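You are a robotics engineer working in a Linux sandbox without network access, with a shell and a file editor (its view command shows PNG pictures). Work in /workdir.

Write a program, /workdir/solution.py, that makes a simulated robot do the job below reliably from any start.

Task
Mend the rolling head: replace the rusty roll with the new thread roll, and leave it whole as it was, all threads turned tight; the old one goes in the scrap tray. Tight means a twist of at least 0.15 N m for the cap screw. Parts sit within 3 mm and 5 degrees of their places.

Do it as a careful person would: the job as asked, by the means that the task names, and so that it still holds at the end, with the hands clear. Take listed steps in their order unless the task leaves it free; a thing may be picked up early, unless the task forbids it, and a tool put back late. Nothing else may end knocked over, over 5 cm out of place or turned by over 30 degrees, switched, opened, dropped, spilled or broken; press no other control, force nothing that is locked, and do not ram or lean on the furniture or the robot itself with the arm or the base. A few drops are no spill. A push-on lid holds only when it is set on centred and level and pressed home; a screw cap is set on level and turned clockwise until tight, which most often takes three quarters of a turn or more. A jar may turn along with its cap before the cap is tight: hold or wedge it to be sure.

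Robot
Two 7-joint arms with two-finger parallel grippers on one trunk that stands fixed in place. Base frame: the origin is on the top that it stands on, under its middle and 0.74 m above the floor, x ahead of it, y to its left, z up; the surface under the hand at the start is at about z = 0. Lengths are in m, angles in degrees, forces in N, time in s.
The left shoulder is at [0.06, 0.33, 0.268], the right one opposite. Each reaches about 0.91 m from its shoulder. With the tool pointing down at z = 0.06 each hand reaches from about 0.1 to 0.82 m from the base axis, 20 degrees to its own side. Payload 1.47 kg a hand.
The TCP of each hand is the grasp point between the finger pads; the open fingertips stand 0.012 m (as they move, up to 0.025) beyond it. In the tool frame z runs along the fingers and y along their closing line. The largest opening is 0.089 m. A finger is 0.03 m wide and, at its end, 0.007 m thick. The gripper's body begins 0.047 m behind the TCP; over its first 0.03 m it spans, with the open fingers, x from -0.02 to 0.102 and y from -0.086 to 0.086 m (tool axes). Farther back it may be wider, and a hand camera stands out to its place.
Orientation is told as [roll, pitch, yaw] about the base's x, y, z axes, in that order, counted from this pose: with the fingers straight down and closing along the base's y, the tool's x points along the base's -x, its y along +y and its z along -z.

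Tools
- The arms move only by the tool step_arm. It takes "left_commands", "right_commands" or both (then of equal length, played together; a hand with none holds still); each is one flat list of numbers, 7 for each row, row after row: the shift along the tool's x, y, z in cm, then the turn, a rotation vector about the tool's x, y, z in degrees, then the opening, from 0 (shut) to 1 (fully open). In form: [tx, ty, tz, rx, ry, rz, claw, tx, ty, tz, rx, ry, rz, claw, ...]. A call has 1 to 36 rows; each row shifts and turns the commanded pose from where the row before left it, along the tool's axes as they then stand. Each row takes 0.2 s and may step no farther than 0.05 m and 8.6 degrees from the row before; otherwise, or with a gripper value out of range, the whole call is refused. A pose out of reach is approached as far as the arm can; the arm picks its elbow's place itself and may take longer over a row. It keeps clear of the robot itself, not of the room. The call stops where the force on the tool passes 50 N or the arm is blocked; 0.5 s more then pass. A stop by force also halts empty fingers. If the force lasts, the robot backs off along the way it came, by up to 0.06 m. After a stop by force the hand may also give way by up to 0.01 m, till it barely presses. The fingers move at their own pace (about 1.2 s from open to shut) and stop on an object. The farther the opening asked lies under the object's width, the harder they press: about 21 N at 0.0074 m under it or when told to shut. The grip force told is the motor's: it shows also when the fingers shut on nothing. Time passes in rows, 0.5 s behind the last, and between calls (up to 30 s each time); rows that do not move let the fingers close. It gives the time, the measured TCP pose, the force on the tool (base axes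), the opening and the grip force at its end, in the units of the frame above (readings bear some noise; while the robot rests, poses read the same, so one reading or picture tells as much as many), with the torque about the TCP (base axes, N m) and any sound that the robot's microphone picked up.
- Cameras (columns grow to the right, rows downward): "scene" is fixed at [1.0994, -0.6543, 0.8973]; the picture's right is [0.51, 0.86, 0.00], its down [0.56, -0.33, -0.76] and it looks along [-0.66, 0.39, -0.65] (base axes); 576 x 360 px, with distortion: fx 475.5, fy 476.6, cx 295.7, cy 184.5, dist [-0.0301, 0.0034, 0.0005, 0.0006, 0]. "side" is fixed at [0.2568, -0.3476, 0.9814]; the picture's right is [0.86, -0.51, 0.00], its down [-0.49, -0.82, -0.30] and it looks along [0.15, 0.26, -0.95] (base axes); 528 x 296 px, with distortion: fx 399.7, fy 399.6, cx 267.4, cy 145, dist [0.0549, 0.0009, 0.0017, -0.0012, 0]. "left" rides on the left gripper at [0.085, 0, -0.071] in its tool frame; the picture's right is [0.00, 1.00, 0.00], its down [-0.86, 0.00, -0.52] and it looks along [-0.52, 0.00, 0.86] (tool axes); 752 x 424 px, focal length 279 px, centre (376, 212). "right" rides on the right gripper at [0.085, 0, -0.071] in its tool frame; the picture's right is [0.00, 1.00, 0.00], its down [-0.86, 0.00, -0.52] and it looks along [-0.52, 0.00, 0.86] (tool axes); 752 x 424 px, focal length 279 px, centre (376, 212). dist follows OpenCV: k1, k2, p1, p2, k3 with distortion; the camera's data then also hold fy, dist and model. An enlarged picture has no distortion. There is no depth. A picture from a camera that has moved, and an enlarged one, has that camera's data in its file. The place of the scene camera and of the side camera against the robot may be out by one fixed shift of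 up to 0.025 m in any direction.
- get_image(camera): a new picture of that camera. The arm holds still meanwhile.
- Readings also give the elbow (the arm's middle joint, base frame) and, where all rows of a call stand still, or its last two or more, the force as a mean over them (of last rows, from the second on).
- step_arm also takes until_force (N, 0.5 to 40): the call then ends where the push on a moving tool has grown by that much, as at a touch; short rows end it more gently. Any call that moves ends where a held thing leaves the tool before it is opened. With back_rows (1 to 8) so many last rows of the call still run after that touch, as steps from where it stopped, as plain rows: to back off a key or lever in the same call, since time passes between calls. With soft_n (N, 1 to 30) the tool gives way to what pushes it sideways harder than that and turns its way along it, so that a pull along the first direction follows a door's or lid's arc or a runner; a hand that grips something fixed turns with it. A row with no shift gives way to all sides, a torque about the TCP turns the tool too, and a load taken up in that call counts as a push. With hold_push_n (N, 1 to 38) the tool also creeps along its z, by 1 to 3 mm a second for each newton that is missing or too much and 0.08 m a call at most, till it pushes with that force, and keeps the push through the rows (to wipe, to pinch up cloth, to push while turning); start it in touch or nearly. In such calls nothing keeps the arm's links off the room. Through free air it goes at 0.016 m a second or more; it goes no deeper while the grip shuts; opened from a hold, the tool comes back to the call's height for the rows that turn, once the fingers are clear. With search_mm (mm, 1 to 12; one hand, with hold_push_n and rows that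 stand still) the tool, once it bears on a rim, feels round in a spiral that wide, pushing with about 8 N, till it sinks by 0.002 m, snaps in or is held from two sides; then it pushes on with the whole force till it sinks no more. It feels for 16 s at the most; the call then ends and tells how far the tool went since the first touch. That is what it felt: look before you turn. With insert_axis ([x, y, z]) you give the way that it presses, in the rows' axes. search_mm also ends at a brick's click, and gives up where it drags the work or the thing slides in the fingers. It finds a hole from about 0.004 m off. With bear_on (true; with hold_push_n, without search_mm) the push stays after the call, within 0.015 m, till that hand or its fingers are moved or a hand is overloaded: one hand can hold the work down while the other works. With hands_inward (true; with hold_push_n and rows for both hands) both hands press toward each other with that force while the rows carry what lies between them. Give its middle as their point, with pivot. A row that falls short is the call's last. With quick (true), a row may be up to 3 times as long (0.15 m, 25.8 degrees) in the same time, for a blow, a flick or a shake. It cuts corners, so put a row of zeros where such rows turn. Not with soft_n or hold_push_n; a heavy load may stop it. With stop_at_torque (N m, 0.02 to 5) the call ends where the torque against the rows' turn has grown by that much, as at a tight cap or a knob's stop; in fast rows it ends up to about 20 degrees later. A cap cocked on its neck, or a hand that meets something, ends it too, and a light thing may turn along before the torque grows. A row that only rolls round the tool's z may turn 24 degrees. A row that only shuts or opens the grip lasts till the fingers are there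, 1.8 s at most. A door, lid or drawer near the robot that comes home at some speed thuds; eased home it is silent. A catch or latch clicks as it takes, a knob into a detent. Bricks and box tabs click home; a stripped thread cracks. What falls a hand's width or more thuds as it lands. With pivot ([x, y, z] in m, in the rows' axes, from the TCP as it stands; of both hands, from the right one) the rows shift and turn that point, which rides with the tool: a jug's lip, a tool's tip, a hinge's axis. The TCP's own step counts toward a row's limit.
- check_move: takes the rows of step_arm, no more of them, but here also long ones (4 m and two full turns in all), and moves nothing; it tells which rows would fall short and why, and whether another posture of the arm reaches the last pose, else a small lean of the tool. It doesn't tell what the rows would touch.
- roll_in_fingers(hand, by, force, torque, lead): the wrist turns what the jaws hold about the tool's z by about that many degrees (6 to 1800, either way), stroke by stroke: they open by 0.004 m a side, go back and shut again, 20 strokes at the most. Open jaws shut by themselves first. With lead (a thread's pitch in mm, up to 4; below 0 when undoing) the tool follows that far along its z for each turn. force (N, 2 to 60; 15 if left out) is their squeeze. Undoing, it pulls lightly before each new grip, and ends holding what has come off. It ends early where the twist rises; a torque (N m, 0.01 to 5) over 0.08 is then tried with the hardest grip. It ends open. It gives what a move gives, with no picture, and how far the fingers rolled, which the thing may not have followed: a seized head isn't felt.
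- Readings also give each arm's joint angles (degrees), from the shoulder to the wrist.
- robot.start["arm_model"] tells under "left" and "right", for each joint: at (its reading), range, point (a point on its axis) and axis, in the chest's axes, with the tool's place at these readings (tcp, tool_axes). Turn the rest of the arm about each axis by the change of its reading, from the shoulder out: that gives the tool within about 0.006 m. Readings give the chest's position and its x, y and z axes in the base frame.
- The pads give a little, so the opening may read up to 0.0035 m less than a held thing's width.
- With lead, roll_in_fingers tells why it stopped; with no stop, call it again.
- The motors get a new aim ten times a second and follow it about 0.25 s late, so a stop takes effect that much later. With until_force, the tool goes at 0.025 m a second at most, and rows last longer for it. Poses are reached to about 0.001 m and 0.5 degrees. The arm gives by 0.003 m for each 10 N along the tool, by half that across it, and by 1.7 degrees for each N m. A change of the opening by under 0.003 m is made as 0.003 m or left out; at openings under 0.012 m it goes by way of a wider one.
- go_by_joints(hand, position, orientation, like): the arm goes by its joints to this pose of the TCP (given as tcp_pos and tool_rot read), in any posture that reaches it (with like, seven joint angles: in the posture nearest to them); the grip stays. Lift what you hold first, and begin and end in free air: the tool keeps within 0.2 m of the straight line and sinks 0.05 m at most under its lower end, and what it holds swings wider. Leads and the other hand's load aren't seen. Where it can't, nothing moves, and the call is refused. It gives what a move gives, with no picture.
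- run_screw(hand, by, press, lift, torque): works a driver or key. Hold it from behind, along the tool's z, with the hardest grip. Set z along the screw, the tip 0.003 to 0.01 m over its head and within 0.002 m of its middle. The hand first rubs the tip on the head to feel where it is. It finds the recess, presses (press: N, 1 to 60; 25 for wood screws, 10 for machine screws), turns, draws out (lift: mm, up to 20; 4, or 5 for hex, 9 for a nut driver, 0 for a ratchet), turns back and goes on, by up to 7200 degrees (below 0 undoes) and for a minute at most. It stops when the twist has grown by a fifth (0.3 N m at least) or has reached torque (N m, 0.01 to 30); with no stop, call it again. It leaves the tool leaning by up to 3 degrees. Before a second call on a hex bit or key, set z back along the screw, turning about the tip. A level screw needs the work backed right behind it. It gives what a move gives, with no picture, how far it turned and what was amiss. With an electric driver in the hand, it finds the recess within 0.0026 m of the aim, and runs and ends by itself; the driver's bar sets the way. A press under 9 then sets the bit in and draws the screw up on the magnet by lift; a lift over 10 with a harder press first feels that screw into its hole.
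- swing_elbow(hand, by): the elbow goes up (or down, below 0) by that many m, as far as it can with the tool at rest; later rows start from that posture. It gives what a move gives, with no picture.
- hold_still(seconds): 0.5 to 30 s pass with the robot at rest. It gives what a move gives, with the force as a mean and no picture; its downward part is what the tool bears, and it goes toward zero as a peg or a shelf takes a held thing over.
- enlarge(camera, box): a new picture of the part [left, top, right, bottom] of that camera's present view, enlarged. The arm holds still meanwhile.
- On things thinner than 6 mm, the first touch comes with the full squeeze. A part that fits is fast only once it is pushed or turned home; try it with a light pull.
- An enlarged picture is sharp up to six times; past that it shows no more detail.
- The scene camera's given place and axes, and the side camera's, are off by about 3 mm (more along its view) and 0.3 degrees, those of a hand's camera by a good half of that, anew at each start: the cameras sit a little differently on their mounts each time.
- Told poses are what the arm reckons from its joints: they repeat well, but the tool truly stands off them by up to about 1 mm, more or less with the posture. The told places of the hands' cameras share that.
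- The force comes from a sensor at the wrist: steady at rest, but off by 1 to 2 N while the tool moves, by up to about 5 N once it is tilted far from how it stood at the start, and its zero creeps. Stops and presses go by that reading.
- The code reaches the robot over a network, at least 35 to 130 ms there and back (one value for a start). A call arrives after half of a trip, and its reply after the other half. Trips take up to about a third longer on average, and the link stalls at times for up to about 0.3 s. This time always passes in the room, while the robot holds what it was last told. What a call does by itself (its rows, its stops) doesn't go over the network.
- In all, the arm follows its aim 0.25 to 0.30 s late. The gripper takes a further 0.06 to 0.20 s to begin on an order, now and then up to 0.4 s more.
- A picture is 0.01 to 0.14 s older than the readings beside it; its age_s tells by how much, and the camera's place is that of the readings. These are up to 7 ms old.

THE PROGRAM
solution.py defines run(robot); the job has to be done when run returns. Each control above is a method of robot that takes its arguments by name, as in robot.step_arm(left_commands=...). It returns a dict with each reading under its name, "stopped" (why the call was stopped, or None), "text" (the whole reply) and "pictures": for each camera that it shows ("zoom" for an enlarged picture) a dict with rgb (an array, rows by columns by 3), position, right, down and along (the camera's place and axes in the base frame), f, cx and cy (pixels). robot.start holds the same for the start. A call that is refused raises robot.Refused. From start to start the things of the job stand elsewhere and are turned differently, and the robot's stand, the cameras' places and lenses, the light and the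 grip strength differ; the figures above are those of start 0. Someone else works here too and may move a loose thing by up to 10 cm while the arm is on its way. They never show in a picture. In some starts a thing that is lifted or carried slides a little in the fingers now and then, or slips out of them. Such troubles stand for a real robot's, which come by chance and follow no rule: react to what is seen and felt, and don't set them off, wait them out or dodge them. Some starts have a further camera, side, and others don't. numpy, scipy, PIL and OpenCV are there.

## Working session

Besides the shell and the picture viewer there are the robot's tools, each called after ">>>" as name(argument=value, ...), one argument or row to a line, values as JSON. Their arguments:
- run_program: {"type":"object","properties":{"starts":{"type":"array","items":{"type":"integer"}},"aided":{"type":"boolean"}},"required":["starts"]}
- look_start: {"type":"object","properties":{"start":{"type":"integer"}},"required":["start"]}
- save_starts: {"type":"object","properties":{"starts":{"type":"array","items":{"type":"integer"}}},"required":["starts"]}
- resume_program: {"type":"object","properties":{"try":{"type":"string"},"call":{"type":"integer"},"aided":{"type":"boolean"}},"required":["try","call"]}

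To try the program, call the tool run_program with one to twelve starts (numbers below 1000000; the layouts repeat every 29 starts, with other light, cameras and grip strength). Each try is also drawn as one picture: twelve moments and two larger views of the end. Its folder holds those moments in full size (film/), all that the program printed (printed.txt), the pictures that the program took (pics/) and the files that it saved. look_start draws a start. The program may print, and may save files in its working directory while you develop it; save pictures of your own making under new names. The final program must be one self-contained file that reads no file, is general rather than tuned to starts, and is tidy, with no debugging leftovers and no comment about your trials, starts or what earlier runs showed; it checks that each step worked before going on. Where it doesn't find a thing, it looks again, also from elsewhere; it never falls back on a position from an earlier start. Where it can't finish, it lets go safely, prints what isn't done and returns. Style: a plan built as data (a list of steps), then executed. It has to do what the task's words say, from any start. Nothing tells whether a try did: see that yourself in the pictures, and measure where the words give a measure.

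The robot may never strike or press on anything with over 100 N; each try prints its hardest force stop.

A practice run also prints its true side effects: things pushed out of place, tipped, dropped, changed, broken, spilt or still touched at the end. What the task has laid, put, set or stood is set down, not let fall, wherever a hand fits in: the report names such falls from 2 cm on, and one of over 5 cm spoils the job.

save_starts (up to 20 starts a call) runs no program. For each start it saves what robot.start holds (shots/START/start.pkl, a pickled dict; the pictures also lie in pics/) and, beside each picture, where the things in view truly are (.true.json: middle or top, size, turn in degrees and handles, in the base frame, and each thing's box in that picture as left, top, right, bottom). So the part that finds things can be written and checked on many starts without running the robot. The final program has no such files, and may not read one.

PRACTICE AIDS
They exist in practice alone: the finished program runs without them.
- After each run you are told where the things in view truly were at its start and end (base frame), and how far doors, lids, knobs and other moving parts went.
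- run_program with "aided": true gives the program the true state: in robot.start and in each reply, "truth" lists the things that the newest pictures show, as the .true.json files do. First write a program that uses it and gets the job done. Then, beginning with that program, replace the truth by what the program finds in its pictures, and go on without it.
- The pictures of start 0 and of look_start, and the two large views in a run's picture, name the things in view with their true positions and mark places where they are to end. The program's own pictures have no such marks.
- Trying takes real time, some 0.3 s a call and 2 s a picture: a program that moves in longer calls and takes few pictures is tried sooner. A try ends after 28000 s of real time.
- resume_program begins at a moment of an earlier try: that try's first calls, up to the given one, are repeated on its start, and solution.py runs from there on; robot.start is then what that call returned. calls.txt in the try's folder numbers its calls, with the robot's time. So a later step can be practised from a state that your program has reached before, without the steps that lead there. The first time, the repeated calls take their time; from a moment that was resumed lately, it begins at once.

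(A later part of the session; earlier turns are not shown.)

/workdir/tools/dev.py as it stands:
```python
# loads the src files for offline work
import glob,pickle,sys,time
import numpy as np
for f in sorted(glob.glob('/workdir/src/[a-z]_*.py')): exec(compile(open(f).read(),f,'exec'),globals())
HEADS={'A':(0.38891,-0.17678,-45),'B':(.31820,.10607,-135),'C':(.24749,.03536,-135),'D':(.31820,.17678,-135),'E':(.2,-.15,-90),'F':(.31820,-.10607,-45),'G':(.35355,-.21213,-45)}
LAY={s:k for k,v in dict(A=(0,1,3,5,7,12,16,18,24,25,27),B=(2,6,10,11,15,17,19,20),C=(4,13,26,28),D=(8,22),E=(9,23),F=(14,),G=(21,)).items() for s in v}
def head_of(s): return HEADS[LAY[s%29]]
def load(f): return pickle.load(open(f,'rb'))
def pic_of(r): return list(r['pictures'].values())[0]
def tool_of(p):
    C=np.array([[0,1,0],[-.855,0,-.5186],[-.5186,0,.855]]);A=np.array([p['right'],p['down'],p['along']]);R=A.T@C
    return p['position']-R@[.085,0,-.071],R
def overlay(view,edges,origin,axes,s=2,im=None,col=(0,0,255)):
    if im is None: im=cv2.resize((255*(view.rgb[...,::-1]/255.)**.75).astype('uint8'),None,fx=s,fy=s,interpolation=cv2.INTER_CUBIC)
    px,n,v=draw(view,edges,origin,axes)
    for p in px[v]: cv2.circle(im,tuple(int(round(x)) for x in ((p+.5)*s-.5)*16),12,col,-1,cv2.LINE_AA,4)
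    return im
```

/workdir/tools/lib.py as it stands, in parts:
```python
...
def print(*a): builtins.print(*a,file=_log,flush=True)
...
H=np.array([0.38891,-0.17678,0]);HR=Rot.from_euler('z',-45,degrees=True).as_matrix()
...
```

```bash
cd /workdir && cat > src/a_head.py <<'E'
"""Mend the rolling head: swap its rusty thread roll for the new one.

The cap screws are spun out with the fingers and ride in the front plate while it
is lifted off.  Plate and washer wait on the table, the rusty roll goes into the
scrap tray, the new roll, the washer and the plate go back on, and the screws are
spun in and tightened with the hex key.  Everything is found with the hand cameras.
Lengths are in m, angles in degrees, forces in N.
"""
from collections import namedtuple

import cv2
import numpy as np
from scipy import ndimage
from scipy.optimize import least_squares
from scipy.spatial.transform import Rotation


class Trouble(Exception):
    """A step did not work out."""


# ---------------------------------------------------------------- geometry

UP = np.array([0.0, 0.0, 1.0])
TOOL_DOWN = np.diag([-1.0, 1.0, -1.0])


def unit(angle):
    return np.stack([np.cos(np.radians(angle)), np.sin(np.radians(angle))], axis=-1)


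def bearing(v):
    return np.degrees(np.arctan2(v[..., 1], v[..., 0]))


def distance(a, b):
    """Distance as seen from above."""
    return np.linalg.norm(np.asarray(a)[..., :2] - np.asarray(b)[..., :2], axis=-1)


def wrap(angle, period=360.0):
    return (angle + period / 2) % period - period / 2


def at(xy, z):
    """The point or points at this height over xy."""
    xy = np.asarray(xy, float)
    return np.stack(np.broadcast_arrays(xy[..., 0], xy[..., 1], z), axis=-1)


def turn(axis, angle):
    """Rotation matrix or matrices about one axis."""
    vectors = np.radians(angle)[..., None] * np.eye(3)["xyz".index(axis)]
    return Rotation.from_rotvec(vectors).as_matrix()


def turn_between(a, b):
    """The rotation vector, in a's axes and degrees, that takes axes a to axes b."""
    return Rotation.from_matrix(a.T @ b).as_rotvec(degrees=True)


def pointing_down(yaw, pitch=0.0):
    """Tool axes for fingers down at this yaw, then pitched about their closing line."""
    return turn("z", yaw) @ TOOL_DOWN @ turn("y", pitch)


def yaw_and_pitch(axes):
    yaw = bearing(axes[:, 1]) - 90
    rest = pointing_down(yaw).T @ axes
    return yaw, np.degrees(np.arctan2(rest[0, 2], rest[0, 0]))
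E
cat > src/b_arm.py <<'E'


# ---------------------------------------------------------------- the arms

SHOULDERS = {"left": np.array([0.06, 0.33]), "right": np.array([0.06, -0.33])}
FULL_GAP = 0.0889
MAX_ROWS = 36
ROW_TURN = 8.0
WRIST_RANGE = (25.0, 335.0)             # tool yaw, counted from the arm's own heading
GIVE = np.array([0.00015, 0.00015, 0.0003])     # m for each N, in tool axes
SHOULDER_GAP = 0.22                     # the hand passes its own shoulder no nearer
CLEAR_HEIGHT = 0.13                     # all that lies or stands on the table is lower
LOOKOUT_HEIGHT = 0.38
CAMERA_AT = np.array([0.085, 0.0, -0.071])
CAMERA_AXES = np.array([[0.0, 1.0, 0.0], [-0.855, 0.0, -0.519], [-0.519, 0.0, 0.855]])
CAMERA_FOCAL, PICTURE_SIZE = 279.0, np.array([752, 424])


def fingertip(gap):
    """How far the fingertips stand beyond the TCP; the fingers swing on links."""
    return 0.0254 - 0.0542 + float(np.sqrt(0.0542 ** 2 - ((gap - 0.018) / 2) ** 2))


class Arm:
    """One arm: its latest readings, the pose that it was last told, and its camera."""

    def __init__(self, robot, side):
        self.robot, self.side, self.shoulder = robot, side, SHOULDERS[side]
        self._read(robot.start)
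        self.aim, self.aim_axes, self.claw = self.pos, self.axes, 1.0
        self.hang = 0.0                 # how far a held thing reaches below the TCP
        self.parked = False
        self.camera_shift = np.zeros(3)
        self.table_colour = None

    def _read(self, reply):
        def reading(name):
            return np.array(reply[f"{self.side}_{name}"], float)

        self.pos = reading("tcp_pos")
        self.axes = Rotation.from_euler("xyz", reading("tool_rot"), degrees=True).as_matrix() @ TOOL_DOWN
        self.force, self.moment = reading("wrist_force"), reading("moment")
        self.gap = float(reading("finger_gap"))
        self.last_joint = reading("joint angles")[6]

    def _rows(self, poses):
        pos, axes, rows = self.aim, self.aim_axes, []
        for next_pos, next_axes, claw in poses:
            rows += [*(axes.T @ (next_pos - pos) * 100), *turn_between(axes, next_axes), claw]
            pos, axes = next_pos, next_axes
        return {f"{self.side}_commands": [round(float(value), 5) for value in rows]}

    def play(self, poses, **options):
        """Run through (position, axes, claw) poses, one a row; False if that was cut short."""
        self.parked = False
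        for first in range(0, len(poses), MAX_ROWS):
            batch, force = poses[first:first + MAX_ROWS], self.force
            reply = self.robot.step_arm(**self._rows(batch), **options)
            self._read(reply)
            self.aim, self.aim_axes, self.claw = batch[-1]
            if reply["stopped"]:
                self.aim = self.pos - self.axes @ (GIVE * ((self.force - force) @ self.axes))
                self.aim_axes = self.axes
                return False
        return True

    def _arrived(self):
        """In free air: is the tool at its aim?  Also keeps the reckoned aim from drifting."""
        miss, twist = self.pos - self.aim, turn_between(self.aim_axes, self.axes)
        there = np.linalg.norm(miss) < 0.002 and np.linalg.norm(twist) < 1.5
        share = 0.25 if there else 1.0
        self.aim = self.aim + share * miss
        self.aim_axes = self.aim_axes @ Rotation.from_rotvec(share * twist, degrees=True).as_matrix()
        return there

    def _straight(self, pos, axes, step):
        twist = turn_between(self.aim_axes, self.aim_axes if axes is None else axes)
        count = 1 + int(max(np.linalg.norm(pos - self.aim) / step, np.linalg.norm(twist) / ROW_TURN))
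        return [(self.aim + share * (pos - self.aim),
                 self.aim_axes @ Rotation.from_rotvec(share * twist, degrees=True).as_matrix(),
                 self.claw) for share in np.arange(1, count + 1) / count]

    def move(self, pos, axes=None, step=0.02):
        """A straight move through free air."""
        return self.play(self._straight(pos, axes, step)) and self._arrived()

    def feel(self, pos, axes=None, step=0.004, limit=7.0):
        """A slow straight move that ends at a touch; gives the force that it met."""
        force = self.force
        self.play(self._straight(pos, axes, step), until_force=limit)
        return self.force - force

    def set_gap(self, gap):
        self.play([(self.aim, self.aim_axes, min(1.0, gap / FULL_GAP))])

    def heading(self, pos):
        return bearing(np.asarray(pos)[..., :2] - self.shoulder)

    def wrist(self, pos, yaw):
        return (yaw - self.heading(pos)) % 360

    def wrist_allows(self, pos, yaw):
        return WRIST_RANGE[0] <= self.wrist(pos, yaw) <= WRIST_RANGE[1]

    def _route(self, pos, yaw, pitch, step=0.04, row_turn=ROW_TURN):
        """Where to rise to, and the poses from there to above pos, with the wrist in its range."""
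        lowest = CLEAR_HEIGHT + max(self.hang, fingertip(0.018))
        heights = np.clip([self.aim[2], pos[2]], lowest, LOOKOUT_HEIGHT)
        heights[0] = max(heights[0], min(heights[1], LOOKOUT_HEIGHT - 0.05))
        shares = np.linspace(0, 1, 400)
        way = self.aim[:2] + shares[:, None] * (pos[:2] - self.aim[:2]) - self.shoulder
        radii = np.linalg.norm(way, axis=1)
        way *= np.maximum(1, min(SHOULDER_GAP, radii[0], radii[-1]) / radii)[:, None]
        points = at(way + self.shoulder, np.interp(shares, [0, 1], heights))
        yaw_now, pitch_now = yaw_and_pitch(self.aim_axes)
        wrist_now = 180 + self.last_joint * np.sign(self.shoulder[1])
        wrist_now += wrap(self.wrist(self.aim, yaw_now) - wrist_now)
        yaws = self.heading(points) + np.interp(shares, [0, 1], [wrist_now, self.wrist(pos, yaw)])
        pitches = np.interp(shares, [0, 1], [pitch_now, pitch])
        rows = np.cumsum(np.maximum(np.linalg.norm(np.diff(points, axis=0), axis=1) / step,
                                    np.hypot(np.diff(yaws), np.diff(pitches)) / row_turn) + 1e-9)
        picks = np.searchsorted(rows, np.linspace(0, rows[-1], int(rows[-1] * 1.05) + 2)[1:] - 1e-12) + 1
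        return points[0], [(points[i], pointing_down(yaws[i], pitches[i]), self.claw) for i in picks]

    def reaches(self, pos, yaw, pitch=0.0):
        if not self.wrist_allows(pos, yaw):
            return False
        top, poses = self._route(pos, yaw, pitch, step=0.1, row_turn=30.0)
        poses = [(top, self.aim_axes, self.claw), *poses, (pos, *poses[-1][1:])]
        return "fall short" not in self.robot.check_move(**self._rows(poses))["text"]

    def travel(self, pos, yaw, pitch=0.0):
        """Go to pos or, where that is low, to the clear height above it."""
        top, poses = self._route(pos, yaw, pitch, step=0.03 if self.hang else 0.04)
        went = abs(top[2] - self.aim[2]) < 0.01 or self.play(self._straight(top, None, 0.03))
        went = went and self.play(poses) and self._arrived()
        return went and (pos[2] < self.aim[2] + 0.005 or self.move(pos, step=0.04))

    def park(self):
        """Fold up high in front of the shoulder, out of the other arm's way."""
        if not self.parked:
            self.parked = self.travel(at(self.shoulder + [0.23, 0.0], 0.55), 180.0)
        return self.parked

    def _view(self, picture):
        return View(picture, self.axes @ self.camera_shift, self.table_colour)

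    def look(self):
        return self._view(self.robot.get_image(camera=self.side)["pictures"][self.side])

    def look_closely(self, point, radius):
        """An enlarged picture of what lies within radius of the point."""
        local = CAMERA_AXES @ ((point - self.pos) @ self.axes - CAMERA_AT)
        half = PICTURE_SIZE / 2 * np.clip(CAMERA_FOCAL * radius / local[2] / 212, 1 / 5, 1)
        middle = np.clip(PICTURE_SIZE / 2 + CAMERA_FOCAL * local[:2] / local[2], half, PICTURE_SIZE - half)
        box = [int(round(value)) for value in (*(middle - half), *(middle + half))]
        return self._view(self.robot.enlarge(camera=self.side, box=box)["pictures"]["zoom"])
E
cat > src/c_view.py <<'E'


# ---------------------------------------------------------------- pictures

STRONG_EDGE = 0.025
NEAR, FAR = 1, -1

# Colours as ranges of hue, saturation and value.
COLOURS = {
    "red": ((-15, 10), (0.4, 1.0), (0.12, 1.0)),
    "orange": ((11, 30), (0.42, 1.0), (0.5, 1.0)),
    "handle": ((5, 36), (0.3, 1.0), (0.12, 1.0)),
    "rust": ((9, 31), (0.25, 1.0), (0.1, 0.65)),
    "bronze": ((32, 56), (0.38, 1.0), (0.2, 1.0)),
    "blue": ((200, 240), (0.42, 1.0), (0.15, 1.0)),
}


def tint(rgb):
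    """Colour without brightness: the logarithms of red and of blue over green."""
    tone = np.log(cv2.GaussianBlur(rgb.astype(np.float32), (0, 0), 0.8) + 4)
    return tone[..., [0, 2]] - tone[..., 1:2]


def table_colour(views):
    """Tint and brightness of the table: the commonest colour in the views that is not grey."""
    tints = np.vstack([tint(view.rgb)[::4, ::4].reshape(-1, 2) for view in views])
    greens = np.concatenate([view.rgb[::4, ::4, 1].ravel() for view in views])
    coloured = (np.hypot(*tints.T) > 0.18) & (greens > 50)
    counts, *bins = np.histogram2d(*tints[coloured].T, bins=60, range=[[-1.2, 1.2]] * 2)
    peak = np.unravel_index(ndimage.gaussian_filter(counts, 1).argmax(), counts.shape)
    near = np.hypot(*(tints - [bins[0][peak[0]] + 0.02, bins[1][peak[1]] + 0.02]).T) < 0.15
    return np.median(tints[near], axis=0), float(np.median(greens[near]))


def sample(image, pixels):
    """The image's values at these pixels, 0 outside it."""
    flat = np.clip(pixels, -9, 9000).reshape(-1, 2).astype(np.float32)
    padded = np.pad(flat, ((0, -len(flat) % 1024), (0, 0))).reshape(-1, 1024, 2)
    values = cv2.remap(image, padded, None, cv2.INTER_LINEAR).reshape(-1, *image.shape[2:])
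    return values[:len(flat)].reshape(*pixels.shape[:-1], *image.shape[2:])


class View:
    """One picture, with its camera moved by the given shift."""

    def __init__(self, picture, shift, table):
        self.rgb, self.table = picture["rgb"], table
        self.eye = np.array(picture["position"], float) + shift
        self.axes = np.array([picture[name] for name in ("right", "down", "along")], float)
        self.focal = picture["f"]
        self.centre = np.array([picture["cx"], picture["cy"]], float)
        self._tensors = {}

    def project(self, points):
        local = (np.asarray(points, float) - self.eye) @ self.axes.T
        return self.centre + self.focal * local[..., :2] / np.maximum(local[..., 2:], 1e-3)

    def rays(self, pixels):
        return at((pixels - self.centre) / self.focal, 1.0) @ self.axes

    def shows(self, pixels):
        height, width = self.rgb.shape[:2]
        return np.all((pixels >= 2) & (pixels <= [width - 3, height - 3]), axis=-1)

    def mask(self, colour):
        """1 where the picture has this colour, else 0."""
        rgb = cv2.GaussianBlur(self.rgb.astype(np.float32) / 255, (0, 0), 0.7)
        if colour in COLOURS:
            hsv = cv2.cvtColor(rgb, cv2.COLOR_RGB2HSV)
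            hsv[..., 0] = (hsv[..., 0] + 30) % 360 - 30
            low, high = np.array(COLOURS[colour]).T
            return np.all((hsv >= low) & (hsv <= high), axis=2).astype(np.float32)
        tints, brightness = tint(self.rgb), rgb[..., 1] * 255 / self.table[1]
        table = (np.linalg.norm(tints - self.table[0], axis=2) < 0.16) & (brightness > 0.3)
        grey = ~table & (np.linalg.norm(tints, axis=2) < 0.3)
        masks = {"table": table, "steel": grey & (brightness > 0.8), "dark": brightness < 0.72}
        return masks[colour].astype(np.float32)

    def edge_strength(self, pixels, normals, blur=0):
        """How much more the colour changes across an edge at these pixels than along it."""
        if blur not in self._tensors:
            tone = cv2.GaussianBlur(np.sqrt(self.rgb.astype(np.float32) / 255), (0, 0), 0.8)
            gx, gy = (cv2.Sobel(tone, cv2.CV_32F, i, 1 - i, scale=0.125) for i in (1, 0))
            tensor = np.dstack([(gx * gx - gy * gy).mean(2), (2 * gx * gy).mean(2)])
            if blur:
                size = np.linalg.norm(tensor, axis=2, keepdims=True) + 1e-12
                tensor = cv2.GaussianBlur(tensor / size * np.tanh(size / STRONG_EDGE ** 2), (0, 0), blur)
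            self._tensors[blur] = tensor
        tensor = sample(self._tensors[blur], pixels)
        nx, ny = normals[..., 0], normals[..., 1]
        return tensor[..., 0] * (nx * nx - ny * ny) + tensor[..., 1] * 2 * nx * ny


def rim(radius, z, seen=0, centre=(0.0, 0.0), arc=(0.0, 360.0)):
    """Points on a level circle, as rows of (point, tangent, facing).

    seen is NEAR or FAR for a rim that shows only where its outside faces the eye or faces away.
    """
    count = max(4, int(radius * np.radians(arc[1] - arc[0]) / 0.0012))
    out = at(unit(arc[0] + (np.arange(count) + 0.5) * (arc[1] - arc[0]) / count), 0.0)
    return np.stack([at(centre, z) + radius * out, np.cross(UP, out), seen * out], axis=1)


def outline(corners, radius, z, seen=0):
    """The level outline at this distance around a polygon, in the form that rim gives."""
    pieces = []
    for i, corner in enumerate(corners):
        after = corners[(i + 1) % len(corners)]
        first, last = bearing(corner - corners[i - 1]) - 90, bearing(after - corner) - 90
        pieces.append(rim(radius, z, seen, corner, (first, first + (last - first) % 360)))
        out = at(unit(last), 0.0)
        side = np.linspace(at(corner, z), at(after, z), int(distance(corner, after) / 0.0015))
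        pieces.append(np.stack(np.broadcast_arrays(side + radius * out, np.cross(UP, out), seen * out), axis=1))
    return np.vstack(pieces)


def draw(view, edges, origin, axes):
    """Pixels and picture normals of a part's edges at one pose or many, and which are seen."""
    points, tangents, facing = (edges[:, i] @ np.swapaxes(axes, -1, -2) for i in range(3))
    points = points + origin[..., None, :]
    pixels = view.project(points)
    along = view.project(points + 1e-4 * tangents) - pixels
    normals = along[..., ::-1] * [1, -1] / (np.linalg.norm(along, axis=-1, keepdims=True) + 1e-9)
    visible = (np.sum(facing * (view.eye - points), axis=-1) >= 0) & view.shows(pixels)
    return pixels, normals, visible


def snap(view, pixels, normals, reach):
    """The way from each pixel along its normal to the best edge within reach, and its weight."""
    steps = np.arange(-reach - 0.5, reach + 0.51, 0.25)
    probes = pixels[:, None] + steps[:, None] * normals[:, None]
    strength = np.sqrt(np.maximum(view.edge_strength(probes, normals[:, None]), 0))
    strength = ndimage.gaussian_filter1d(strength, 2.0, axis=1, mode="nearest")
    peaks, inner = np.zeros_like(strength), strength[:, 1:-1]
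    peaks[:, 1:-1] = np.where((inner > strength[:, :-2]) & (inner >= strength[:, 2:]), inner, 0)
    peaks = np.tanh(peaks / STRONG_EDGE)
    best = np.argmax(peaks * np.exp(-0.5 * (steps / reach) ** 2), axis=1)
    return steps[best], peaks[np.arange(len(best)), best]


def refine(sights, edges, guess, sway):
    """Fit the parameters of a part's pose to the edges in each (view, pose function) pair.

    sway tells how far each parameter may be from its guess.  Gives the parameters and the
    share of the part's edges that the pictures then bear out.
    """
    guess = found = np.array(guess, float)

    def misses(parameters, matches):
        out = []
        for (view, pose), (points, targets, normals, weight) in zip(sights, matches):
            origin, axes = pose(parameters)
            out.append(np.sum((view.project(points @ axes.T + origin) - targets) * normals, axis=1) * weight)
        return np.concatenate(out + [(parameters - guess) / sway])

    for reach in (4.0, 3.0, 2.0, 1.5):
        matches = []
        for view, pose in sights:
            pixels, normals, visible = draw(view, edges, *pose(found))
            if visible.sum() < 10:
                return found, 0.0
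            pixels, normals = pixels[visible], normals[visible]
            way, weight = snap(view, pixels, normals, reach)
            matches.append((edges[visible, 0], pixels + way[:, None] * normals, normals, weight))
        found = least_squares(misses, found, loss="soft_l1", f_scale=0.4, x_scale=sway,
                              max_nfev=8, args=(matches,)).x
    weights = np.concatenate([match[3] for match in matches])
    return found, float(np.mean((weights > 0.25) & (np.abs(misses(found, matches)[:len(weights)]) < weights)))


def match(view, edges, pose, ranges):
    """Search each parameter's (low, high, step) for the part, and refine the best few poses.

    A step should move the part's edges by about a millimetre.  Gives what refine gives.
    """
    steps = np.array([step for _, _, step in ranges])
    grid = np.stack(np.meshgrid(*[np.arange(low, high + step / 2, step) for low, high, step in ranges],
                                indexing="ij"), axis=-1)
    trials, few = grid.reshape(-1, len(ranges)), edges[::1 + len(edges) // 160]
    blur = max(1, round(0.0005 * view.focal / np.linalg.norm(pose(trials.mean(0))[0] - view.eye)))
    scores = []
    for batch in np.array_split(trials, 1 + len(trials) // 1000):
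        pixels, normals, visible = draw(view, few, *pose(batch))
        scores.append(np.sum(view.edge_strength(pixels, normals, blur) * visible, axis=1))
    scores = np.concatenate(scores).reshape(grid.shape[:-1])
    peaks = np.where(scores == ndimage.maximum_filter(scores, 3), scores, -np.inf).ravel()
    best = [i for i in np.argsort(-peaks)[:4] if peaks[i] > -np.inf]
    return max((refine([(view, pose)], edges, trials[i], 2 * steps) for i in best), key=lambda fit: fit[1])
E
cat > src/d_parts.py <<'E'


# ---------------------------------------------------------------- the things of the job

# Heights in the head: where a roll, a washer and the plate bear, and the screws' heads when tight.
ROLL_SEAT, WASHER_SEAT, PLATE_SEAT, SCREW_TOP = 0.044, 0.070, 0.076, 0.092
PINS = 0.031 * unit(np.array([0.0, 120.0, 240.0]))
SCREW_WIDTH, SOCKET_DEPTH, THREAD_LENGTH = 0.013, 0.005, 0.008
TRAY_FLOOR = 0.004
# The key: half its handle's size and the radius of its edges, and the tip's distance from its middle.
HANDLE, HANDLE_ROUND, KEY_LENGTH = np.array([0.038, 0.009, 0.009]), 0.004, 0.099
HOLDER_FLOOR, HOLDER_TOP = 0.004, 0.045


def screw_edges(centre):
    """The head of a screw that bears on the plate."""
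    return np.vstack([rim(0.0065, 0.0155, FAR, centre), rim(0.0065, 0.008, NEAR, centre)])


BARE_PLATE_EDGES = np.vstack([
    rim(0.009, 0.0245), rim(0.0105, 0.026), rim(0.0124, 0.026), rim(0.013, 0.008, NEAR),
    outline(PINS, 0.014, 0.008), outline(PINS, 0.014, 0.0, NEAR)])
PLATE_EDGES = np.vstack([BARE_PLATE_EDGES, *map(screw_edges, PINS)])
ROLL_EDGES = np.vstack([rim(0.021, 0.026), rim(0.0093, 0.026), rim(0.0083, 0.025)])
WASHER_EDGES = np.vstack([rim(0.0145, 0.006), rim(0.015, 0.0, NEAR), rim(0.0094, 0.006), rim(0.0084, 0.005)])
TRAY_EDGES = outline(np.array([[1, -1], [1, 1], [-1, 1], [-1, -1]]) * [0.057, 0.042], 0.008, 0.030)
HOLE_EDGES = np.vstack([rim(0.0055, HOLDER_TOP), rim(0.004, HOLDER_TOP - 0.0015)])

# radius, height: the space that it takes.  look: how it shows from afar, as rings of
# (colour, height, inner radius, outer radius, share of the ring that has the colour).
# period: the turn after which it looks the same, 0 if it is round.  grip: its width, the
# fingertips' height over its underside, and how far off its middle the pads take it.
Thing = namedtuple("Thing", "name radius height look edges period grip", defaults=(None, 0, None))
Grip = namedtuple("Grip", "width tips offset")

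HEAD = Thing("rolling head", 0.093, 0.102, (
    ("steel", 0.086, 0.013, 0.024, 0.7), ("dark", 0.012, 0.056, 0.066, 0.6),
    ("table", 0.0, 0.097, 0.11, 0.7)))
KEY = Thing("hex key", 0.06, 0.112, (
    ("orange", 0.105, 0.0, 0.007, 1.0), ("orange", 0.105, 0.025, 0.036, 0.22),
    ("blue", 0.01, 0.015, 0.04, 0.6)))
TRAY = Thing("scrap tray", 0.083, 0.03, (
    ("red", 0.02, 0.03, 0.062, 0.9), ("table", 0.015, 0.088, 0.1, 0.8)), TRAY_EDGES, 180)
PLATE = Thing("front plate", 0.045, 0.026, (
    ("steel", 0.012, 0.013, 0.026, 0.8), ("table", 0.008, 0.048, 0.058, 0.9)),
    BARE_PLATE_EDGES, 120, Grip(0.026, 0.012, 0.0085))
WASHER = Thing("washer", 0.015, 0.006, (
    ("bronze", 0.005, 0.01, 0.014, 0.9), ("table", 0.003, 0.02, 0.028, 0.9)),
    WASHER_EDGES, 0, Grip(0.030, 0.001, 0.0))
RUSTY_ROLL = Thing("rusty roll", 0.023, 0.026, (
    ("rust", 0.026, 0.011, 0.02, 0.8), ("rust", 0.026, 0.0, 0.011, 0.6)),
    ROLL_EDGES, 0, Grip(0.046, 0.003, 0.0))
NEW_ROLL = Thing("new roll", 0.023, 0.026, (
    ("steel", 0.026, 0.011, 0.02, 0.9), ("table", 0.018, 0.031, 0.04, 0.9)),
    ROLL_EDGES, 0, Grip(0.046, 0.003, 0.0))
E
cat > src/e_room.py <<'E'


# ---------------------------------------------------------------- the table from above

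CELL, MAP_CORNER = 0.002, np.array([-0.15, -0.65])
MAP = MAP_CORNER + CELL * np.moveaxis(np.mgrid[0:500, 0:650], 0, -1)


def from_above(view, image, z):
    """The image laid onto the map at this height."""
    corner = at(MAP_CORNER, z) - view.eye
    camera = np.array([[view.focal, 0, view.centre[0]], [0, view.focal, view.centre[1]], [0, 0, 1]])
    warp = camera @ view.axes @ np.column_stack([[0, CELL, 0], [CELL, 0, 0], corner])
    ahead = (at(MAP, z) - view.eye) @ view.axes[2] > 0.01
    return ahead * cv2.warpPerspective(image, warp, MAP.shape[1::-1], flags=cv2.INTER_LINEAR | cv2.WARP_INVERSE_MAP)


def likeness(view, thing):
    """A map of how much each place looks like the thing; about 1 where it is."""
    score = np.ones(MAP.shape[:2])
    for colour, z, inner, outer, share in thing.look:
        cells = int(outer / CELL)
        radii = CELL * np.hypot(*np.mgrid[-cells:cells + 1, -cells:cells + 1])
        ring = ((radii >= inner) & (radii <= outer)).astype(np.float32)
        score *= cv2.filter2D(from_above(view, view.mask(colour), z), -1, ring / ring.sum()) / share
    return score


def sightings(views, thing, allowed=True):
    """The places where the views agree best that the thing is, each with its likeness."""
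    score = np.sort([likeness(view, thing) for view in views], axis=0)[-2:].mean(0) * allowed
    score = ndimage.gaussian_filter(score, 0.7)
    found = []
    while len(found) < 3 and score.max() > 0.3:
        xy = MAP[np.unravel_index(score.argmax(), score.shape)]
        found.append((xy, score.max()))
        score = score * (distance(MAP, xy) > 0.05)
    return found
E
cat > tools/m2.py <<'E'
exec(open('/workdir/tools/dev.py').read())
for s in (9,4,6,8,12,16,21,13,15,22):
    V=[];T={}
    for h in 'lr':
        R=[load(f'runs/015_start{s}/s{h}{i}.pkl') for i in range(4)];v=[View(pic_of(r),0,None) for r in R];c=table_colour(v)
        for x in v: x.table=c
        V+=v
        for r in R:
            for t in r['truth']:
                if not(t['name']=='thread roll' and t['centre'][2]>.02): T[t['name']]=np.array(t.get('centre',t.get('top')))
    o=[];t0=time.time()
    for th,P in ((HEAD,head_of(s)),(KEY,T['tee handled hex key']),(TRAY,T['scrap tray']),(NEW_ROLL,T['thread roll'])):
        o.append(th.name[:4]+' '+' '.join('%.0fmm:%.2f'%(distance(xy,P)*1e3,q) for xy,q in sightings(V,th)))
    print(s,' | '.join(o),round(time.time()-t0,1))
E
sed -i 's/^def overlay/def overlay/' tools/dev.py; python3 tools/m2.py
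```

```text
9 roll 3mm:2.04 509mm:0.72 225mm:0.65 | hex  4mm:0.39 | scra 3mm:1.31 47mm:0.62 53mm:0.58 | new  2mm:1.20 454mm:0.63 414mm:0.58 3.4
4 roll 2mm:2.13 352mm:0.85 590mm:0.82 | hex  4mm:0.71 | scra 10mm:1.10 57mm:0.54 44mm:0.52 | new  2mm:1.23 476mm:0.81 541mm:0.78 3.1
6 roll 3mm:2.73 792mm:1.55 739mm:1.22 | hex  4mm:0.98 | scra 4mm:1.24 49mm:0.58 52mm:0.57 | new  1mm:1.23 481mm:0.83 576mm:0.80 2.6
8 roll 4mm:2.59 651mm:0.79 703mm:0.75 | hex  4mm:0.76 | scra 4mm:1.27 47mm:0.72 53mm:0.62 | new  4mm:1.18 526mm:0.80 516mm:0.79 2.7
12 roll 3mm:2.79 557mm:1.07 351mm:0.79 | hex  4mm:0.80 | scra 1mm:1.25 51mm:0.58 50mm:0.57 | new  4mm:1.21 302mm:0.82 411mm:0.80 2.7
16 roll 1mm:2.81 564mm:1.02 357mm:0.78 | hex  5mm:0.86 | scra 4mm:1.25 50mm:0.61 51mm:0.58 | new  2mm:1.23 661mm:0.80 616mm:0.75 2.9
21 roll 0mm:2.69 553mm:1.03 312mm:0.89 | hex  3mm:0.48 | scra 3mm:1.26 53mm:0.60 47mm:0.59 | new  0mm:1.23 737mm:0.80 508mm:0.78 3.2
13 roll 3mm:2.12 614mm:0.87 364mm:0.81 | hex  2mm:0.78 | scra 4mm:1.26 54mm:0.59 47mm:0.58 | new  2mm:1.23 434mm:0.80 576mm:0.78 3.0
15 roll 3mm:2.68 792mm:1.50 737mm:1.19 | hex  2mm:0.99 | scra 3mm:1.34 53mm:0.61 49mm:0.57 | new  1mm:1.22 518mm:0.84 516mm:0.81 3.1
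22 roll 2mm:2.65 282mm:0.78 576mm:0.68 | hex  2mm:0.71 | scra 4mm:1.23 46mm:0.69 54mm:0.61 | new  3mm:1.22 706mm:0.83 357mm:0.81 3.2
```

```bash
cd /workdir && cat > tools/m3.py <<'E'
exec(open('/workdir/tools/dev.py').read())
for s in (9,4,6,21,13):
    V=[];T={}
    for h in 'lr':
        R=[load(f'runs/015_start{s}/s{h}{i}.pkl') for i in range(4)];v=[View(pic_of(r),0,None) for r in R];c=table_colour(v)
        for x in v: x.table=c
        V+=v
    for th in (HEAD,KEY,NEW_ROLL):
        xy=sightings(V,th)[0][0];ij=tuple(np.round((xy-MAP_CORNER)/CELL).astype(int))
        a=np.array([[likeness(v,th._replace(look=[l[:4]+(1,)]))[ij] for l in th.look] for v in V]);a=a[np.argsort(-a.prod(1))[:4]]
        print(s,th.name[:4],' | '.join(' '.join('%.2f'%x for x in r) for r in a))
E
python3 tools/m3.py
```

```text
9 roll 0.85 0.76 0.99 | 0.83 0.73 0.96 | 0.86 0.75 0.84 | 0.42 0.89 0.81
9 hex  1.00 0.17 0.32 | 1.00 0.17 0.29 | 1.00 0.17 0.27 | 0.96 0.09 0.31
9 new  1.00 0.99 | 1.00 0.99 | 0.97 0.92 | 1.00 0.86
4 roll 0.87 0.76 0.98 | 0.85 0.74 0.99 | 0.73 0.68 0.92 | 0.55 0.81 0.93
4 hex  1.00 0.18 0.79 | 0.99 0.16 0.32 | 0.86 0.15 0.29 | 0.95 0.12 0.28
4 new  1.00 1.00 | 1.00 1.00 | 1.00 1.00 | 1.00 1.00
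6 roll 0.98 0.88 0.96 | 0.93 0.86 1.00 | 0.96 0.71 1.00 | 0.97 0.83 0.74
6 hex  1.00 0.18 0.77 | 1.00 0.14 0.88 | 0.98 0.12 0.83 | 0.93 0.16 0.59
6 new  1.00 1.00 | 1.00 1.00 | 1.00 1.00 | 1.00 1.00
21 roll 0.99 0.85 1.00 | 0.98 0.79 1.00 | 0.97 0.72 1.00 | 1.00 0.83 0.72
21 hex  0.95 0.15 0.47 | 0.97 0.16 0.38 | 0.93 0.16 0.33 | 0.00 0.00 0.49
21 new  1.00 1.00 | 1.00 1.00 | 1.00 1.00 | 1.00 0.97
13 roll 0.87 0.78 0.98 | 0.79 0.77 0.99 | 0.79 0.70 0.92 | 0.67 0.81 0.92
13 hex  1.00 0.19 0.83 | 1.00 0.19 0.29 | 1.00 0.19 0.28 | 1.00 0.15 0.23
13 new  1.00 1.00 | 1.00 1.00 | 1.00 1.00 | 1.00 1.00
```

```bash
cd /workdir && python3 - <<'E'
import re
s=open('src/d_parts.py').read()
s=s.replace('''("steel", 0.086, 0.013, 0.024, 0.7), ("dark", 0.012, 0.056, 0.066, 0.6),
    ("table", 0.0, 0.097, 0.11, 0.7)))''','''("steel", 0.086, 0.013, 0.024, 0.9), ("dark", 0.012, 0.056, 0.066, 0.8),
    ("table", 0.0, 0.097, 0.11, 0.9)))''')
s=s.replace('''("orange", 0.105, 0.025, 0.036, 0.22),
    ("blue", 0.01, 0.015, 0.04, 0.6)))''','''("orange", 0.105, 0.025, 0.036, 0.17),
    ("blue", 0.01, 0.015, 0.04, 0.3)))''')
s=s.replace('''("red", 0.02, 0.03, 0.062, 0.9), ("table", 0.015, 0.088, 0.1, 0.8))''','''("red", 0.02, 0.03, 0.05, 1.0), ("red", 0.02, 0.05, 0.07, 0.7),
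    ("table", 0.015, 0.088, 0.1, 0.9))''')
s=s.replace('''("steel", 0.026, 0.011, 0.02, 0.9), ("table", 0.018, 0.031, 0.04, 0.9)),''','''("steel", 0.026, 0.011, 0.02, 0.95), ("table", 0.018, 0.03, 0.035, 0.95),
    ("table", 0.018, 0.035, 0.04, 0.95)),''')
s=s.replace('''BARE_PLATE_EDGES = np''','''def handle_edges(eye):
    """The outline of the key's handle as seen from eye, both counted from the handle's middle."""
    core, pieces = HANDLE - HANDLE_ROUND, []
    for along, across in ((0, [1, 2]), (1, [0, 2]), (2, [0, 1])):
        for signs in ([1, 1], [1, -1], [-1, 1], [-1, -1]):
            sight = eye[across] - core[across] * signs
            aside = np.degrees(np.arccos(min(1.0, HANDLE_ROUND / np.linalg.norm(sight))))
            for normal in unit(bearing(sight) + np.array([aside, -aside])):
                if np.all(normal * signs >= 0):
                    piece = np.zeros((60 if along == 0 else 24, 3, 3))
                    piece[:, 0, along] = np.linspace(-core[along], core[along], len(piece))
                    piece[:, 0, across] = core[across] * signs + HANDLE_ROUND * normal
                    piece[:, 1, along] = 1.0
                    pieces.append(piece)
    return np.vstack(pieces)


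BARE_PLATE_EDGES = np''')
open('src/d_parts.py','w').write(s)
s=open('src/e_room.py').read()
s=s.replace('''        score *= cv2.filter2D(from_above(view, view.mask(colour), z), -1, ring / ring.sum()) / share
''','''        found = cv2.filter2D(from_above(view, view.mask(colour), z), -1, ring / ring.sum())
        score *= np.minimum(found / share, 1.15)
''').replace('score.max() > 0.3','score.max() > 0.45')
s+='''

class Room:
    """Where there is room on the table: maps of the bare table, and the things on it."""

    LOW, HIGH = 0.0, 0.07

    def __init__(self, views, places):
        """A place is clear at a height if some line of sight passes there and meets the table."""
        self.places, self.clear = places, {}
        for z in (self.LOW, self.HIGH):
            clear = np.max([from_above(view, np.maximum(view.mask("table"), view.mask("red") * (z > 0)), z)
                            for view in views], axis=0) > 0.5
            for thing, place in places.items():
                clear |= distance(MAP, place.pos) < thing.radius + 0.01
            for shoulder in SHOULDERS.values():
                clear &= distance(MAP, shoulder) > 0.07
            blocked = ndimage.binary_opening(~clear, iterations=2, border_value=1)
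            self.clear[z] = (CELL * ndimage.distance_transform_edt(~blocked)).astype(np.float32)

    def clearance(self, points, ignore=()):
        """How far each point is, sideways, from anything that reaches up to it."""
        cells = ((points[..., :2] - MAP_CORNER) / CELL)[..., ::-1]
        room = np.where(points[..., 2] < self.HIGH - 0.01, *(sample(self.clear[z], cells) for z in self.clear))
        for thing, place in self.places.items():
            if thing not in ignore:
                below = points[..., 2] < place.pos[2] + thing.height + 0.01
                room = np.where(below, np.minimum(room, distance(points, place.pos) - thing.radius), room)
        return room

    def hand_clearance(self, pos, axes, gap, ignore):
        """The least clearance of the fingers, their knuckles and the body with the camera."""
        points = [(x, side * (gap / 2 + out), z) for x in (-0.015, 0.015) for side in (-1, 1)
                  for out, z in ((0.012, 0.02), (0.035, -0.025))]
        points += [(x, y, -0.047) for x in np.linspace(-0.02, 0.102, 5) for y in np.linspace(-0.07, 0.07, 5)]
        return self.clearance(pos + np.array(points) @ axes.T, ignore).min()

    def free_spot(self, thing, arms, shunned):
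        """A bare spot near the head, in easy reach of these arms and away from the shunned places."""
        spots = MAP[::4, ::4].reshape(-1, 2)
        cost = distance(spots, self.places[HEAD].pos)
        cost += 10 * np.maximum(0, thing.radius + 0.035 - self.clearance(at(spots, 0.0), [thing]))
        cost += 3 * np.maximum(0, 0.09 - self.clearance(at(spots, self.HIGH), [thing, HEAD]))
        for arm in arms:
            cost += 10 * np.maximum(0, np.abs(distance(spots, arm.shoulder) - 0.43) - 0.19)
        for pos in shunned:
            cost += distance(spots, pos) < 0.08
        return at(spots[cost.argmin()], 0.0)
'''
open('src/e_room.py','w').write(s)
s=open('src/c_view.py').read()
s=s.replace('''    def edge_strength(self''','''    def only(self, colour):
        """This view with nothing in it but the one colour."""
        rgb = np.dstack([64 * self.mask(colour)] * 3)
        return View(dict(self.picture, rgb=rgb), self.eye - self.picture["position"], self.table)

    def edge_strength(self''').replace('self.rgb, self.table = picture["rgb"], table','self.picture, self.rgb, self.table = picture, picture["rgb"], table')
s=s.replace('''    def rays(self, pixels):
        return at((pixels - self.centre) / self.focal, 1.0) @ self.axes

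''','')
open('src/c_view.py','w').write(s)
s=open('src/d_parts.py').read()
s=s.replace('''Thing = namedtuple("Thing", "name radius height look edges period grip", defaults=(None, 0, None))
Grip = namedtuple("Grip", "width tips offset")
''','''@dataclass(eq=False)
class Thing:
    name: str
    radius: float
    height: float
    look: tuple
    edges: np.ndarray = None
    period: float = 0
    grip: tuple = None


Grip = namedtuple("Grip", "width tips offset")
Place = namedtuple("Place", "pos yaw")      # pos is the middle of the underside
''')
open('src/d_parts.py','w').write(s)
s=open('src/a_head.py').read()
s=s.replace('from collections import namedtuple\n','from collections import namedtuple\nfrom dataclasses import dataclass\n')
open('src/a_head.py','w').write(s)
E
cat > src/f_fit.py <<'E'


# ---------------------------------------------------------------- measuring things

GOOD_FIT = 0.45


def around(value, spread, step):
    return value - spread, value + spread, step


def upright(values):
    """The pose of a thing that stands at x, y, z with this yaw."""
    return values[..., :3], turn("z", values[..., 3])


def fit_standing(view, thing, pos, spread, heights=(0.0, 0.0, 1e-5)):
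    """Where the thing stands within spread of pos, or None."""
    yaws = (0.0, thing.period - 2.0, 2.0) if thing.period else (0.0, 0.0, 1e-3)
    step = 0.002 if thing.period else 0.001
    ranges = [around(pos[0], spread, step), around(pos[1], spread, step),
              (pos[2] + heights[0], pos[2] + heights[1], heights[2]), yaws]
    found, share = match(view, thing.edges, upright, ranges)
    return Place(found[:3], found[3]) if share > GOOD_FIT else None


def fit_head(views, tool_axes, pos):
    """The head's place and the camera's shift, from views of the plate at several wrist turns."""
    singles = [fit_standing(view, PLATE, at(pos, PLATE_SEAT), 0.012) for view in views]
    seen = [(view, axes, place) for view, axes, place in zip(views, tool_axes, singles) if place]
    if len(seen) < 3:
        return None
    x, y, *shift = np.linalg.lstsq(np.vstack([np.hstack([np.eye(2), -axes[:2, :2]]) for _, axes, _ in seen]),
                                   np.concatenate([place.pos[:2] for _, _, place in seen]), rcond=None)[0]
    sights = [(view, lambda p, axes=axes: (at(p, PLATE_SEAT) - axes @ p[3:], turn("z", p[2])))
              for view, axes, _ in seen]
    found = [x, y, seen[0][2].yaw, *shift, 0.0]
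    for _ in range(3):
        found, share = refine(sights, PLATE_EDGES, found, np.array([0.003, 0.003, 3, 0.003, 0.003, 0.003]))
    return (Place(at(found, 0.0), found[2]), found[3:]) if share > GOOD_FIT else None


def rustiest_side(views, head):
    """The direction from the head's middle to the roll whose rim is the rustiest."""
    def rust(yaw):
        rim_points = at(head.pos[:2] + 0.031 * unit(yaw) + 0.019 * unit(yaw + np.arange(-90, 91, 5)), WASHER_SEAT)
        return np.mean([sample(view.mask("rust"), view.project(rim_points)) for view in views])

    sides = head.yaw + np.array([0, 120, 240])
    shares = np.array([rust(yaw) for yaw in sides])
    if shares.max() < 0.1 or shares.max() < 2 * np.median(shares):
        raise Trouble("no roll stands out as rusty")
    return sides[shares.argmax()]


def screw_rise(view, head, index):
    """How far this screw's head stands above the plate, or None if it is not seen."""
    found, share = match(view, screw_edges(PINS[index]), upright, [
        around(head.pos[0], 0, 1e-4), around(head.pos[1], 0, 1e-4),
        (PLATE_SEAT - 0.001, PLATE_SEAT + 0.012, 0.0005), around(head.yaw, 0, 0.1)])
    return found[2] - PLATE_SEAT if share > GOOD_FIT else None


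def fit_key(view, pos):
    """The place of the key that stands in its holder near pos, or None."""
    middle = at(pos, HOLDER_FLOOR + KEY_LENGTH)
    near = distance(MAP, pos) < 0.05
    cells = MAP[near & (from_above(view, view.mask("orange"), middle[2]) > 0.5)]
    if len(cells) < 100:
        return None
    middle, yaw = at(cells.mean(0), middle[2]), bearing(np.linalg.eigh(np.cov(cells.T))[1][:, 1])
    found, share = match(view.only("handle"), handle_edges((view.eye - middle) @ turn("z", yaw)), upright, [
        around(middle[0], 0.008, 0.001), around(middle[1], 0.008, 0.001),
        around(middle[2], 0, 1e-5), around(yaw, 6, 2)])
    return Place(at(found, 0.0), found[3]) if share > 0.3 else None


@dataclass
class Hold:
    """How a thing sits in the fingers.

    values are the tool's x, y, z of its mark (the middle of its top face, or of the key's
    handle), its tilt about the fingers' closing line, and its yaw against the tool's.
    """

    thing: Thing
    values: np.ndarray

    @property
    def tilt(self):
        return self.values[3]

    def pose(self, values):
        """The origin of the thing's edges, and its axes, in the tool's frame."""
        axes = turn("y", values[..., 3]) @ TOOL_DOWN @ turn("z", values[..., 4])
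        return values[..., :3] - (0.0 if self.thing is KEY else self.thing.height) * axes[..., 2], axes

    def foot(self):
        """The middle of the thing's underside, or the key's tip, in the tool's frame."""
        origin, axes = self.pose(self.values)
        return origin - (KEY_LENGTH if self.thing is KEY else 0.0) * axes[:, 2]

    def tool_at(self, foot, yaw, most_lean=25.0):
        """The tool's pose at this yaw that brings the foot there, with the thing upright."""
        axes = pointing_down(yaw, -np.clip(self.tilt, -most_lean, most_lean))
        return foot - axes @ self.foot(), axes

    def measure(self, view, pos, axes):
        """Take the values from this view, with the tool at pos; False if the thing is not seen."""
        def pose(values):
            origin, own_axes = self.pose(values)
            return pos + origin @ axes.T, axes @ own_axes

        edges = self.thing.edges
        if self.thing is KEY:
            origin, own_axes = pose(self.values)
            view, edges = view.only("handle"), handle_edges((view.eye - origin) @ own_axes)
        x, _, z, tilt, spin = self.values
        fixed = around(0, 0, 0.0003), around(spin, 0, 1.0 if self.thing.period else 1e-3)
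        fits = []
        for ranges in ((around(x, 0.002, 0.001), around(z, 0.002, 0.001), around(tilt, 2, 2)),
                       (around(x, 0.012, 0.0015), (z - 0.006, z + 0.024, 0.0015), (-42, 42, 3.5))):
            fits.append(match(view, edges, pose, [ranges[0], fixed[0], ranges[1], ranges[2], fixed[1]]))
            if fits[-1][1] > 0.7:
                break
        values, share = max(fits, key=lambda fit: fit[1])
        if share > GOOD_FIT:
            self.values = values
        return share > GOOD_FIT

    def measure_tip(self, view, pos, axes):
        """Correct the key's tilt by where its dark tip shows against the table."""
        origin, own_axes = self.pose(self.values)
        tilts = np.arange(-8, 8, 0.1)
        across = np.arange(-0.006, 0.0061, 0.0005)
        tips = at(np.stack([np.full_like(across, -0.003), across], axis=1), -KEY_LENGTH)
        points = origin + tips @ np.swapaxes(turn("y", tilts) @ own_axes, 1, 2)
        tone = sample(view.rgb[..., 1].astype(np.float32), view.project(pos + points @ axes.T))
        shade = np.minimum(tone[:, :2].mean(1), tone[:, -2:].mean(1))
        shade = tone[:, 9:16].mean(1) / np.maximum(shade, 1)
        rise = ndimage.gaussian_filter1d(np.minimum(shade, 1), 3, order=1)
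        end = rise.argmax()
        if not (shade[:end + 1].min() < 0.6 and shade[end:].max() > 0.85 and 5 < end < len(tilts) - 6):
            return False
        self.values[3] += tilts[end]
        return True
E
cat > tools/k1.py <<'E'
exec(open('/workdir/tools/dev.py').read())
ims=[];cal={}
for s in (9,4,6,8,12,16,21,13,15,22):
    t0=time.time()
    pics=[pic_of(load(f'runs/015_start{s}/h{i}.pkl')) for i in range(4)];H=head_of(s);V=[View(p,0,None) for p in pics];TR=[tool_of(p)[1] for p in pics]
    head,sh=fit_head(V,TR,np.array(H[:2])+[.004,-.003]);cal[s]=sh
    V=[View(p,R@sh,None) for p,R in zip(pics,TR)];head=head._replace(yaw=rustiest_side(V,head))
    print(s,np.round((head.pos[:2]-H[:2])*1e3,1),round(wrap(head.yaw-H[2]+90),2),np.round(sh*1e3,1),[np.round((screw_rise(V[1],head,i) or -1)*1e3,1).item() for i in range(3)],round(time.time()-t0,1),end=' ')
    K=np.array(H[:2])+turn('z',H[2])[:2,:2]@[.205,.03]+head.pos[:2]-H[:2]
    r=load(f'runs/015_start{s}/k1.pkl');p=pic_of(r);v=View(p,tool_of(p)[1]@sh,None);k=fit_key(v,K+[.004,0])
    print('key',k and (np.round((k.pos[:2]-K)*1e3,1),round(wrap(k.yaw-H[2],180),1)))
    h=Hold(KEY,np.zeros(5));o=[]
    for i in (0,1,2,8,9):
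        r=load(f'runs/015_start{s}/kk{i}.pkl');p=pic_of(r);pos,R=tool_of(p);v=View(p,R@sh,None);ok=h.measure(v,pos,R);a=h.values.copy()
        if i==8 and s in(16,12): og,ax=h.pose(h.values);ims.append(overlay(v,handle_edges(((v.eye-pos)@R-og)@ax),pos+R@og,R@ax)[300:,500:1000])
        p=pic_of(load(f'runs/015_start{s}/kz{i}.pkl'));ok2=h.measure_tip(View(p,R@sh,None),pos,R)
        o.append('%d%d %s %.1f>%.1f tipx %.1f'%(ok,ok2,np.round(a[:3]*1e3,1),a[3],h.tilt,h.foot()[0]*1e3))
    print('    ',' | '.join(o))
cv2.imwrite('view/t.png',np.hstack(ims));pickle.dump(cal,open('view/cal.pkl','wb'))
E
time python3 tools/k1.py
```

```text
9 [-0.6  1.1] 0.12 [0.4 1.1 1.2] [-0.1, -0.1, -0.1] 2.1 key (array([0.1, 3.3]), np.float64(0.2))
     11 [-0.5  0.6  0.6] -2.4>-0.8 tipx -1.9 | 10 [-1.1  0.6  1.3] -3.1>-3.1 tipx -6.5 | 11 [-0.5  0.6  1. ] -1.5>-0.9 tipx -2.1 | 11 [-0.   0.1 -1.9] 2.4>-0.3 tipx -0.6 | 11 [ 0.8  0.  -2.1] 1.3>6.7 tipx 12.4
4 [0.3 1.5] 0.09 [ 0.7 -0.9 -1.1] [0.2, -0.0, -0.1] 1.9 key (array([0.5, 0.1]), np.float64(1.5))
     11 [-0.2  0.8  1.9] -0.8>6.3 tipx 10.6 | 11 [-4.2  0.3  6.8] -6.3>0.2 tipx -3.9 | 11 [-4.1  0.3  6.7] -5.9>0.2 tipx -3.8 | 11 [-4.2  0.3  6.8] -6.1>0.2 tipx -3.8 | 11 [-0.2  0.8  2. ] -1.0>6.2 tipx 10.4Traceback (most recent call last):
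  File "/workdir/tools/k1.py", line 6, in <module>
    head,sh=fit_head(V,TR,np.array(H[:2])+[.004,-.003]);cal[s]=sh
    ^^^^^^^
TypeError: cannot unpack non-iterable NoneType object

real	0m9.709s
user	0m10.206s
sys	0m0.339s
```

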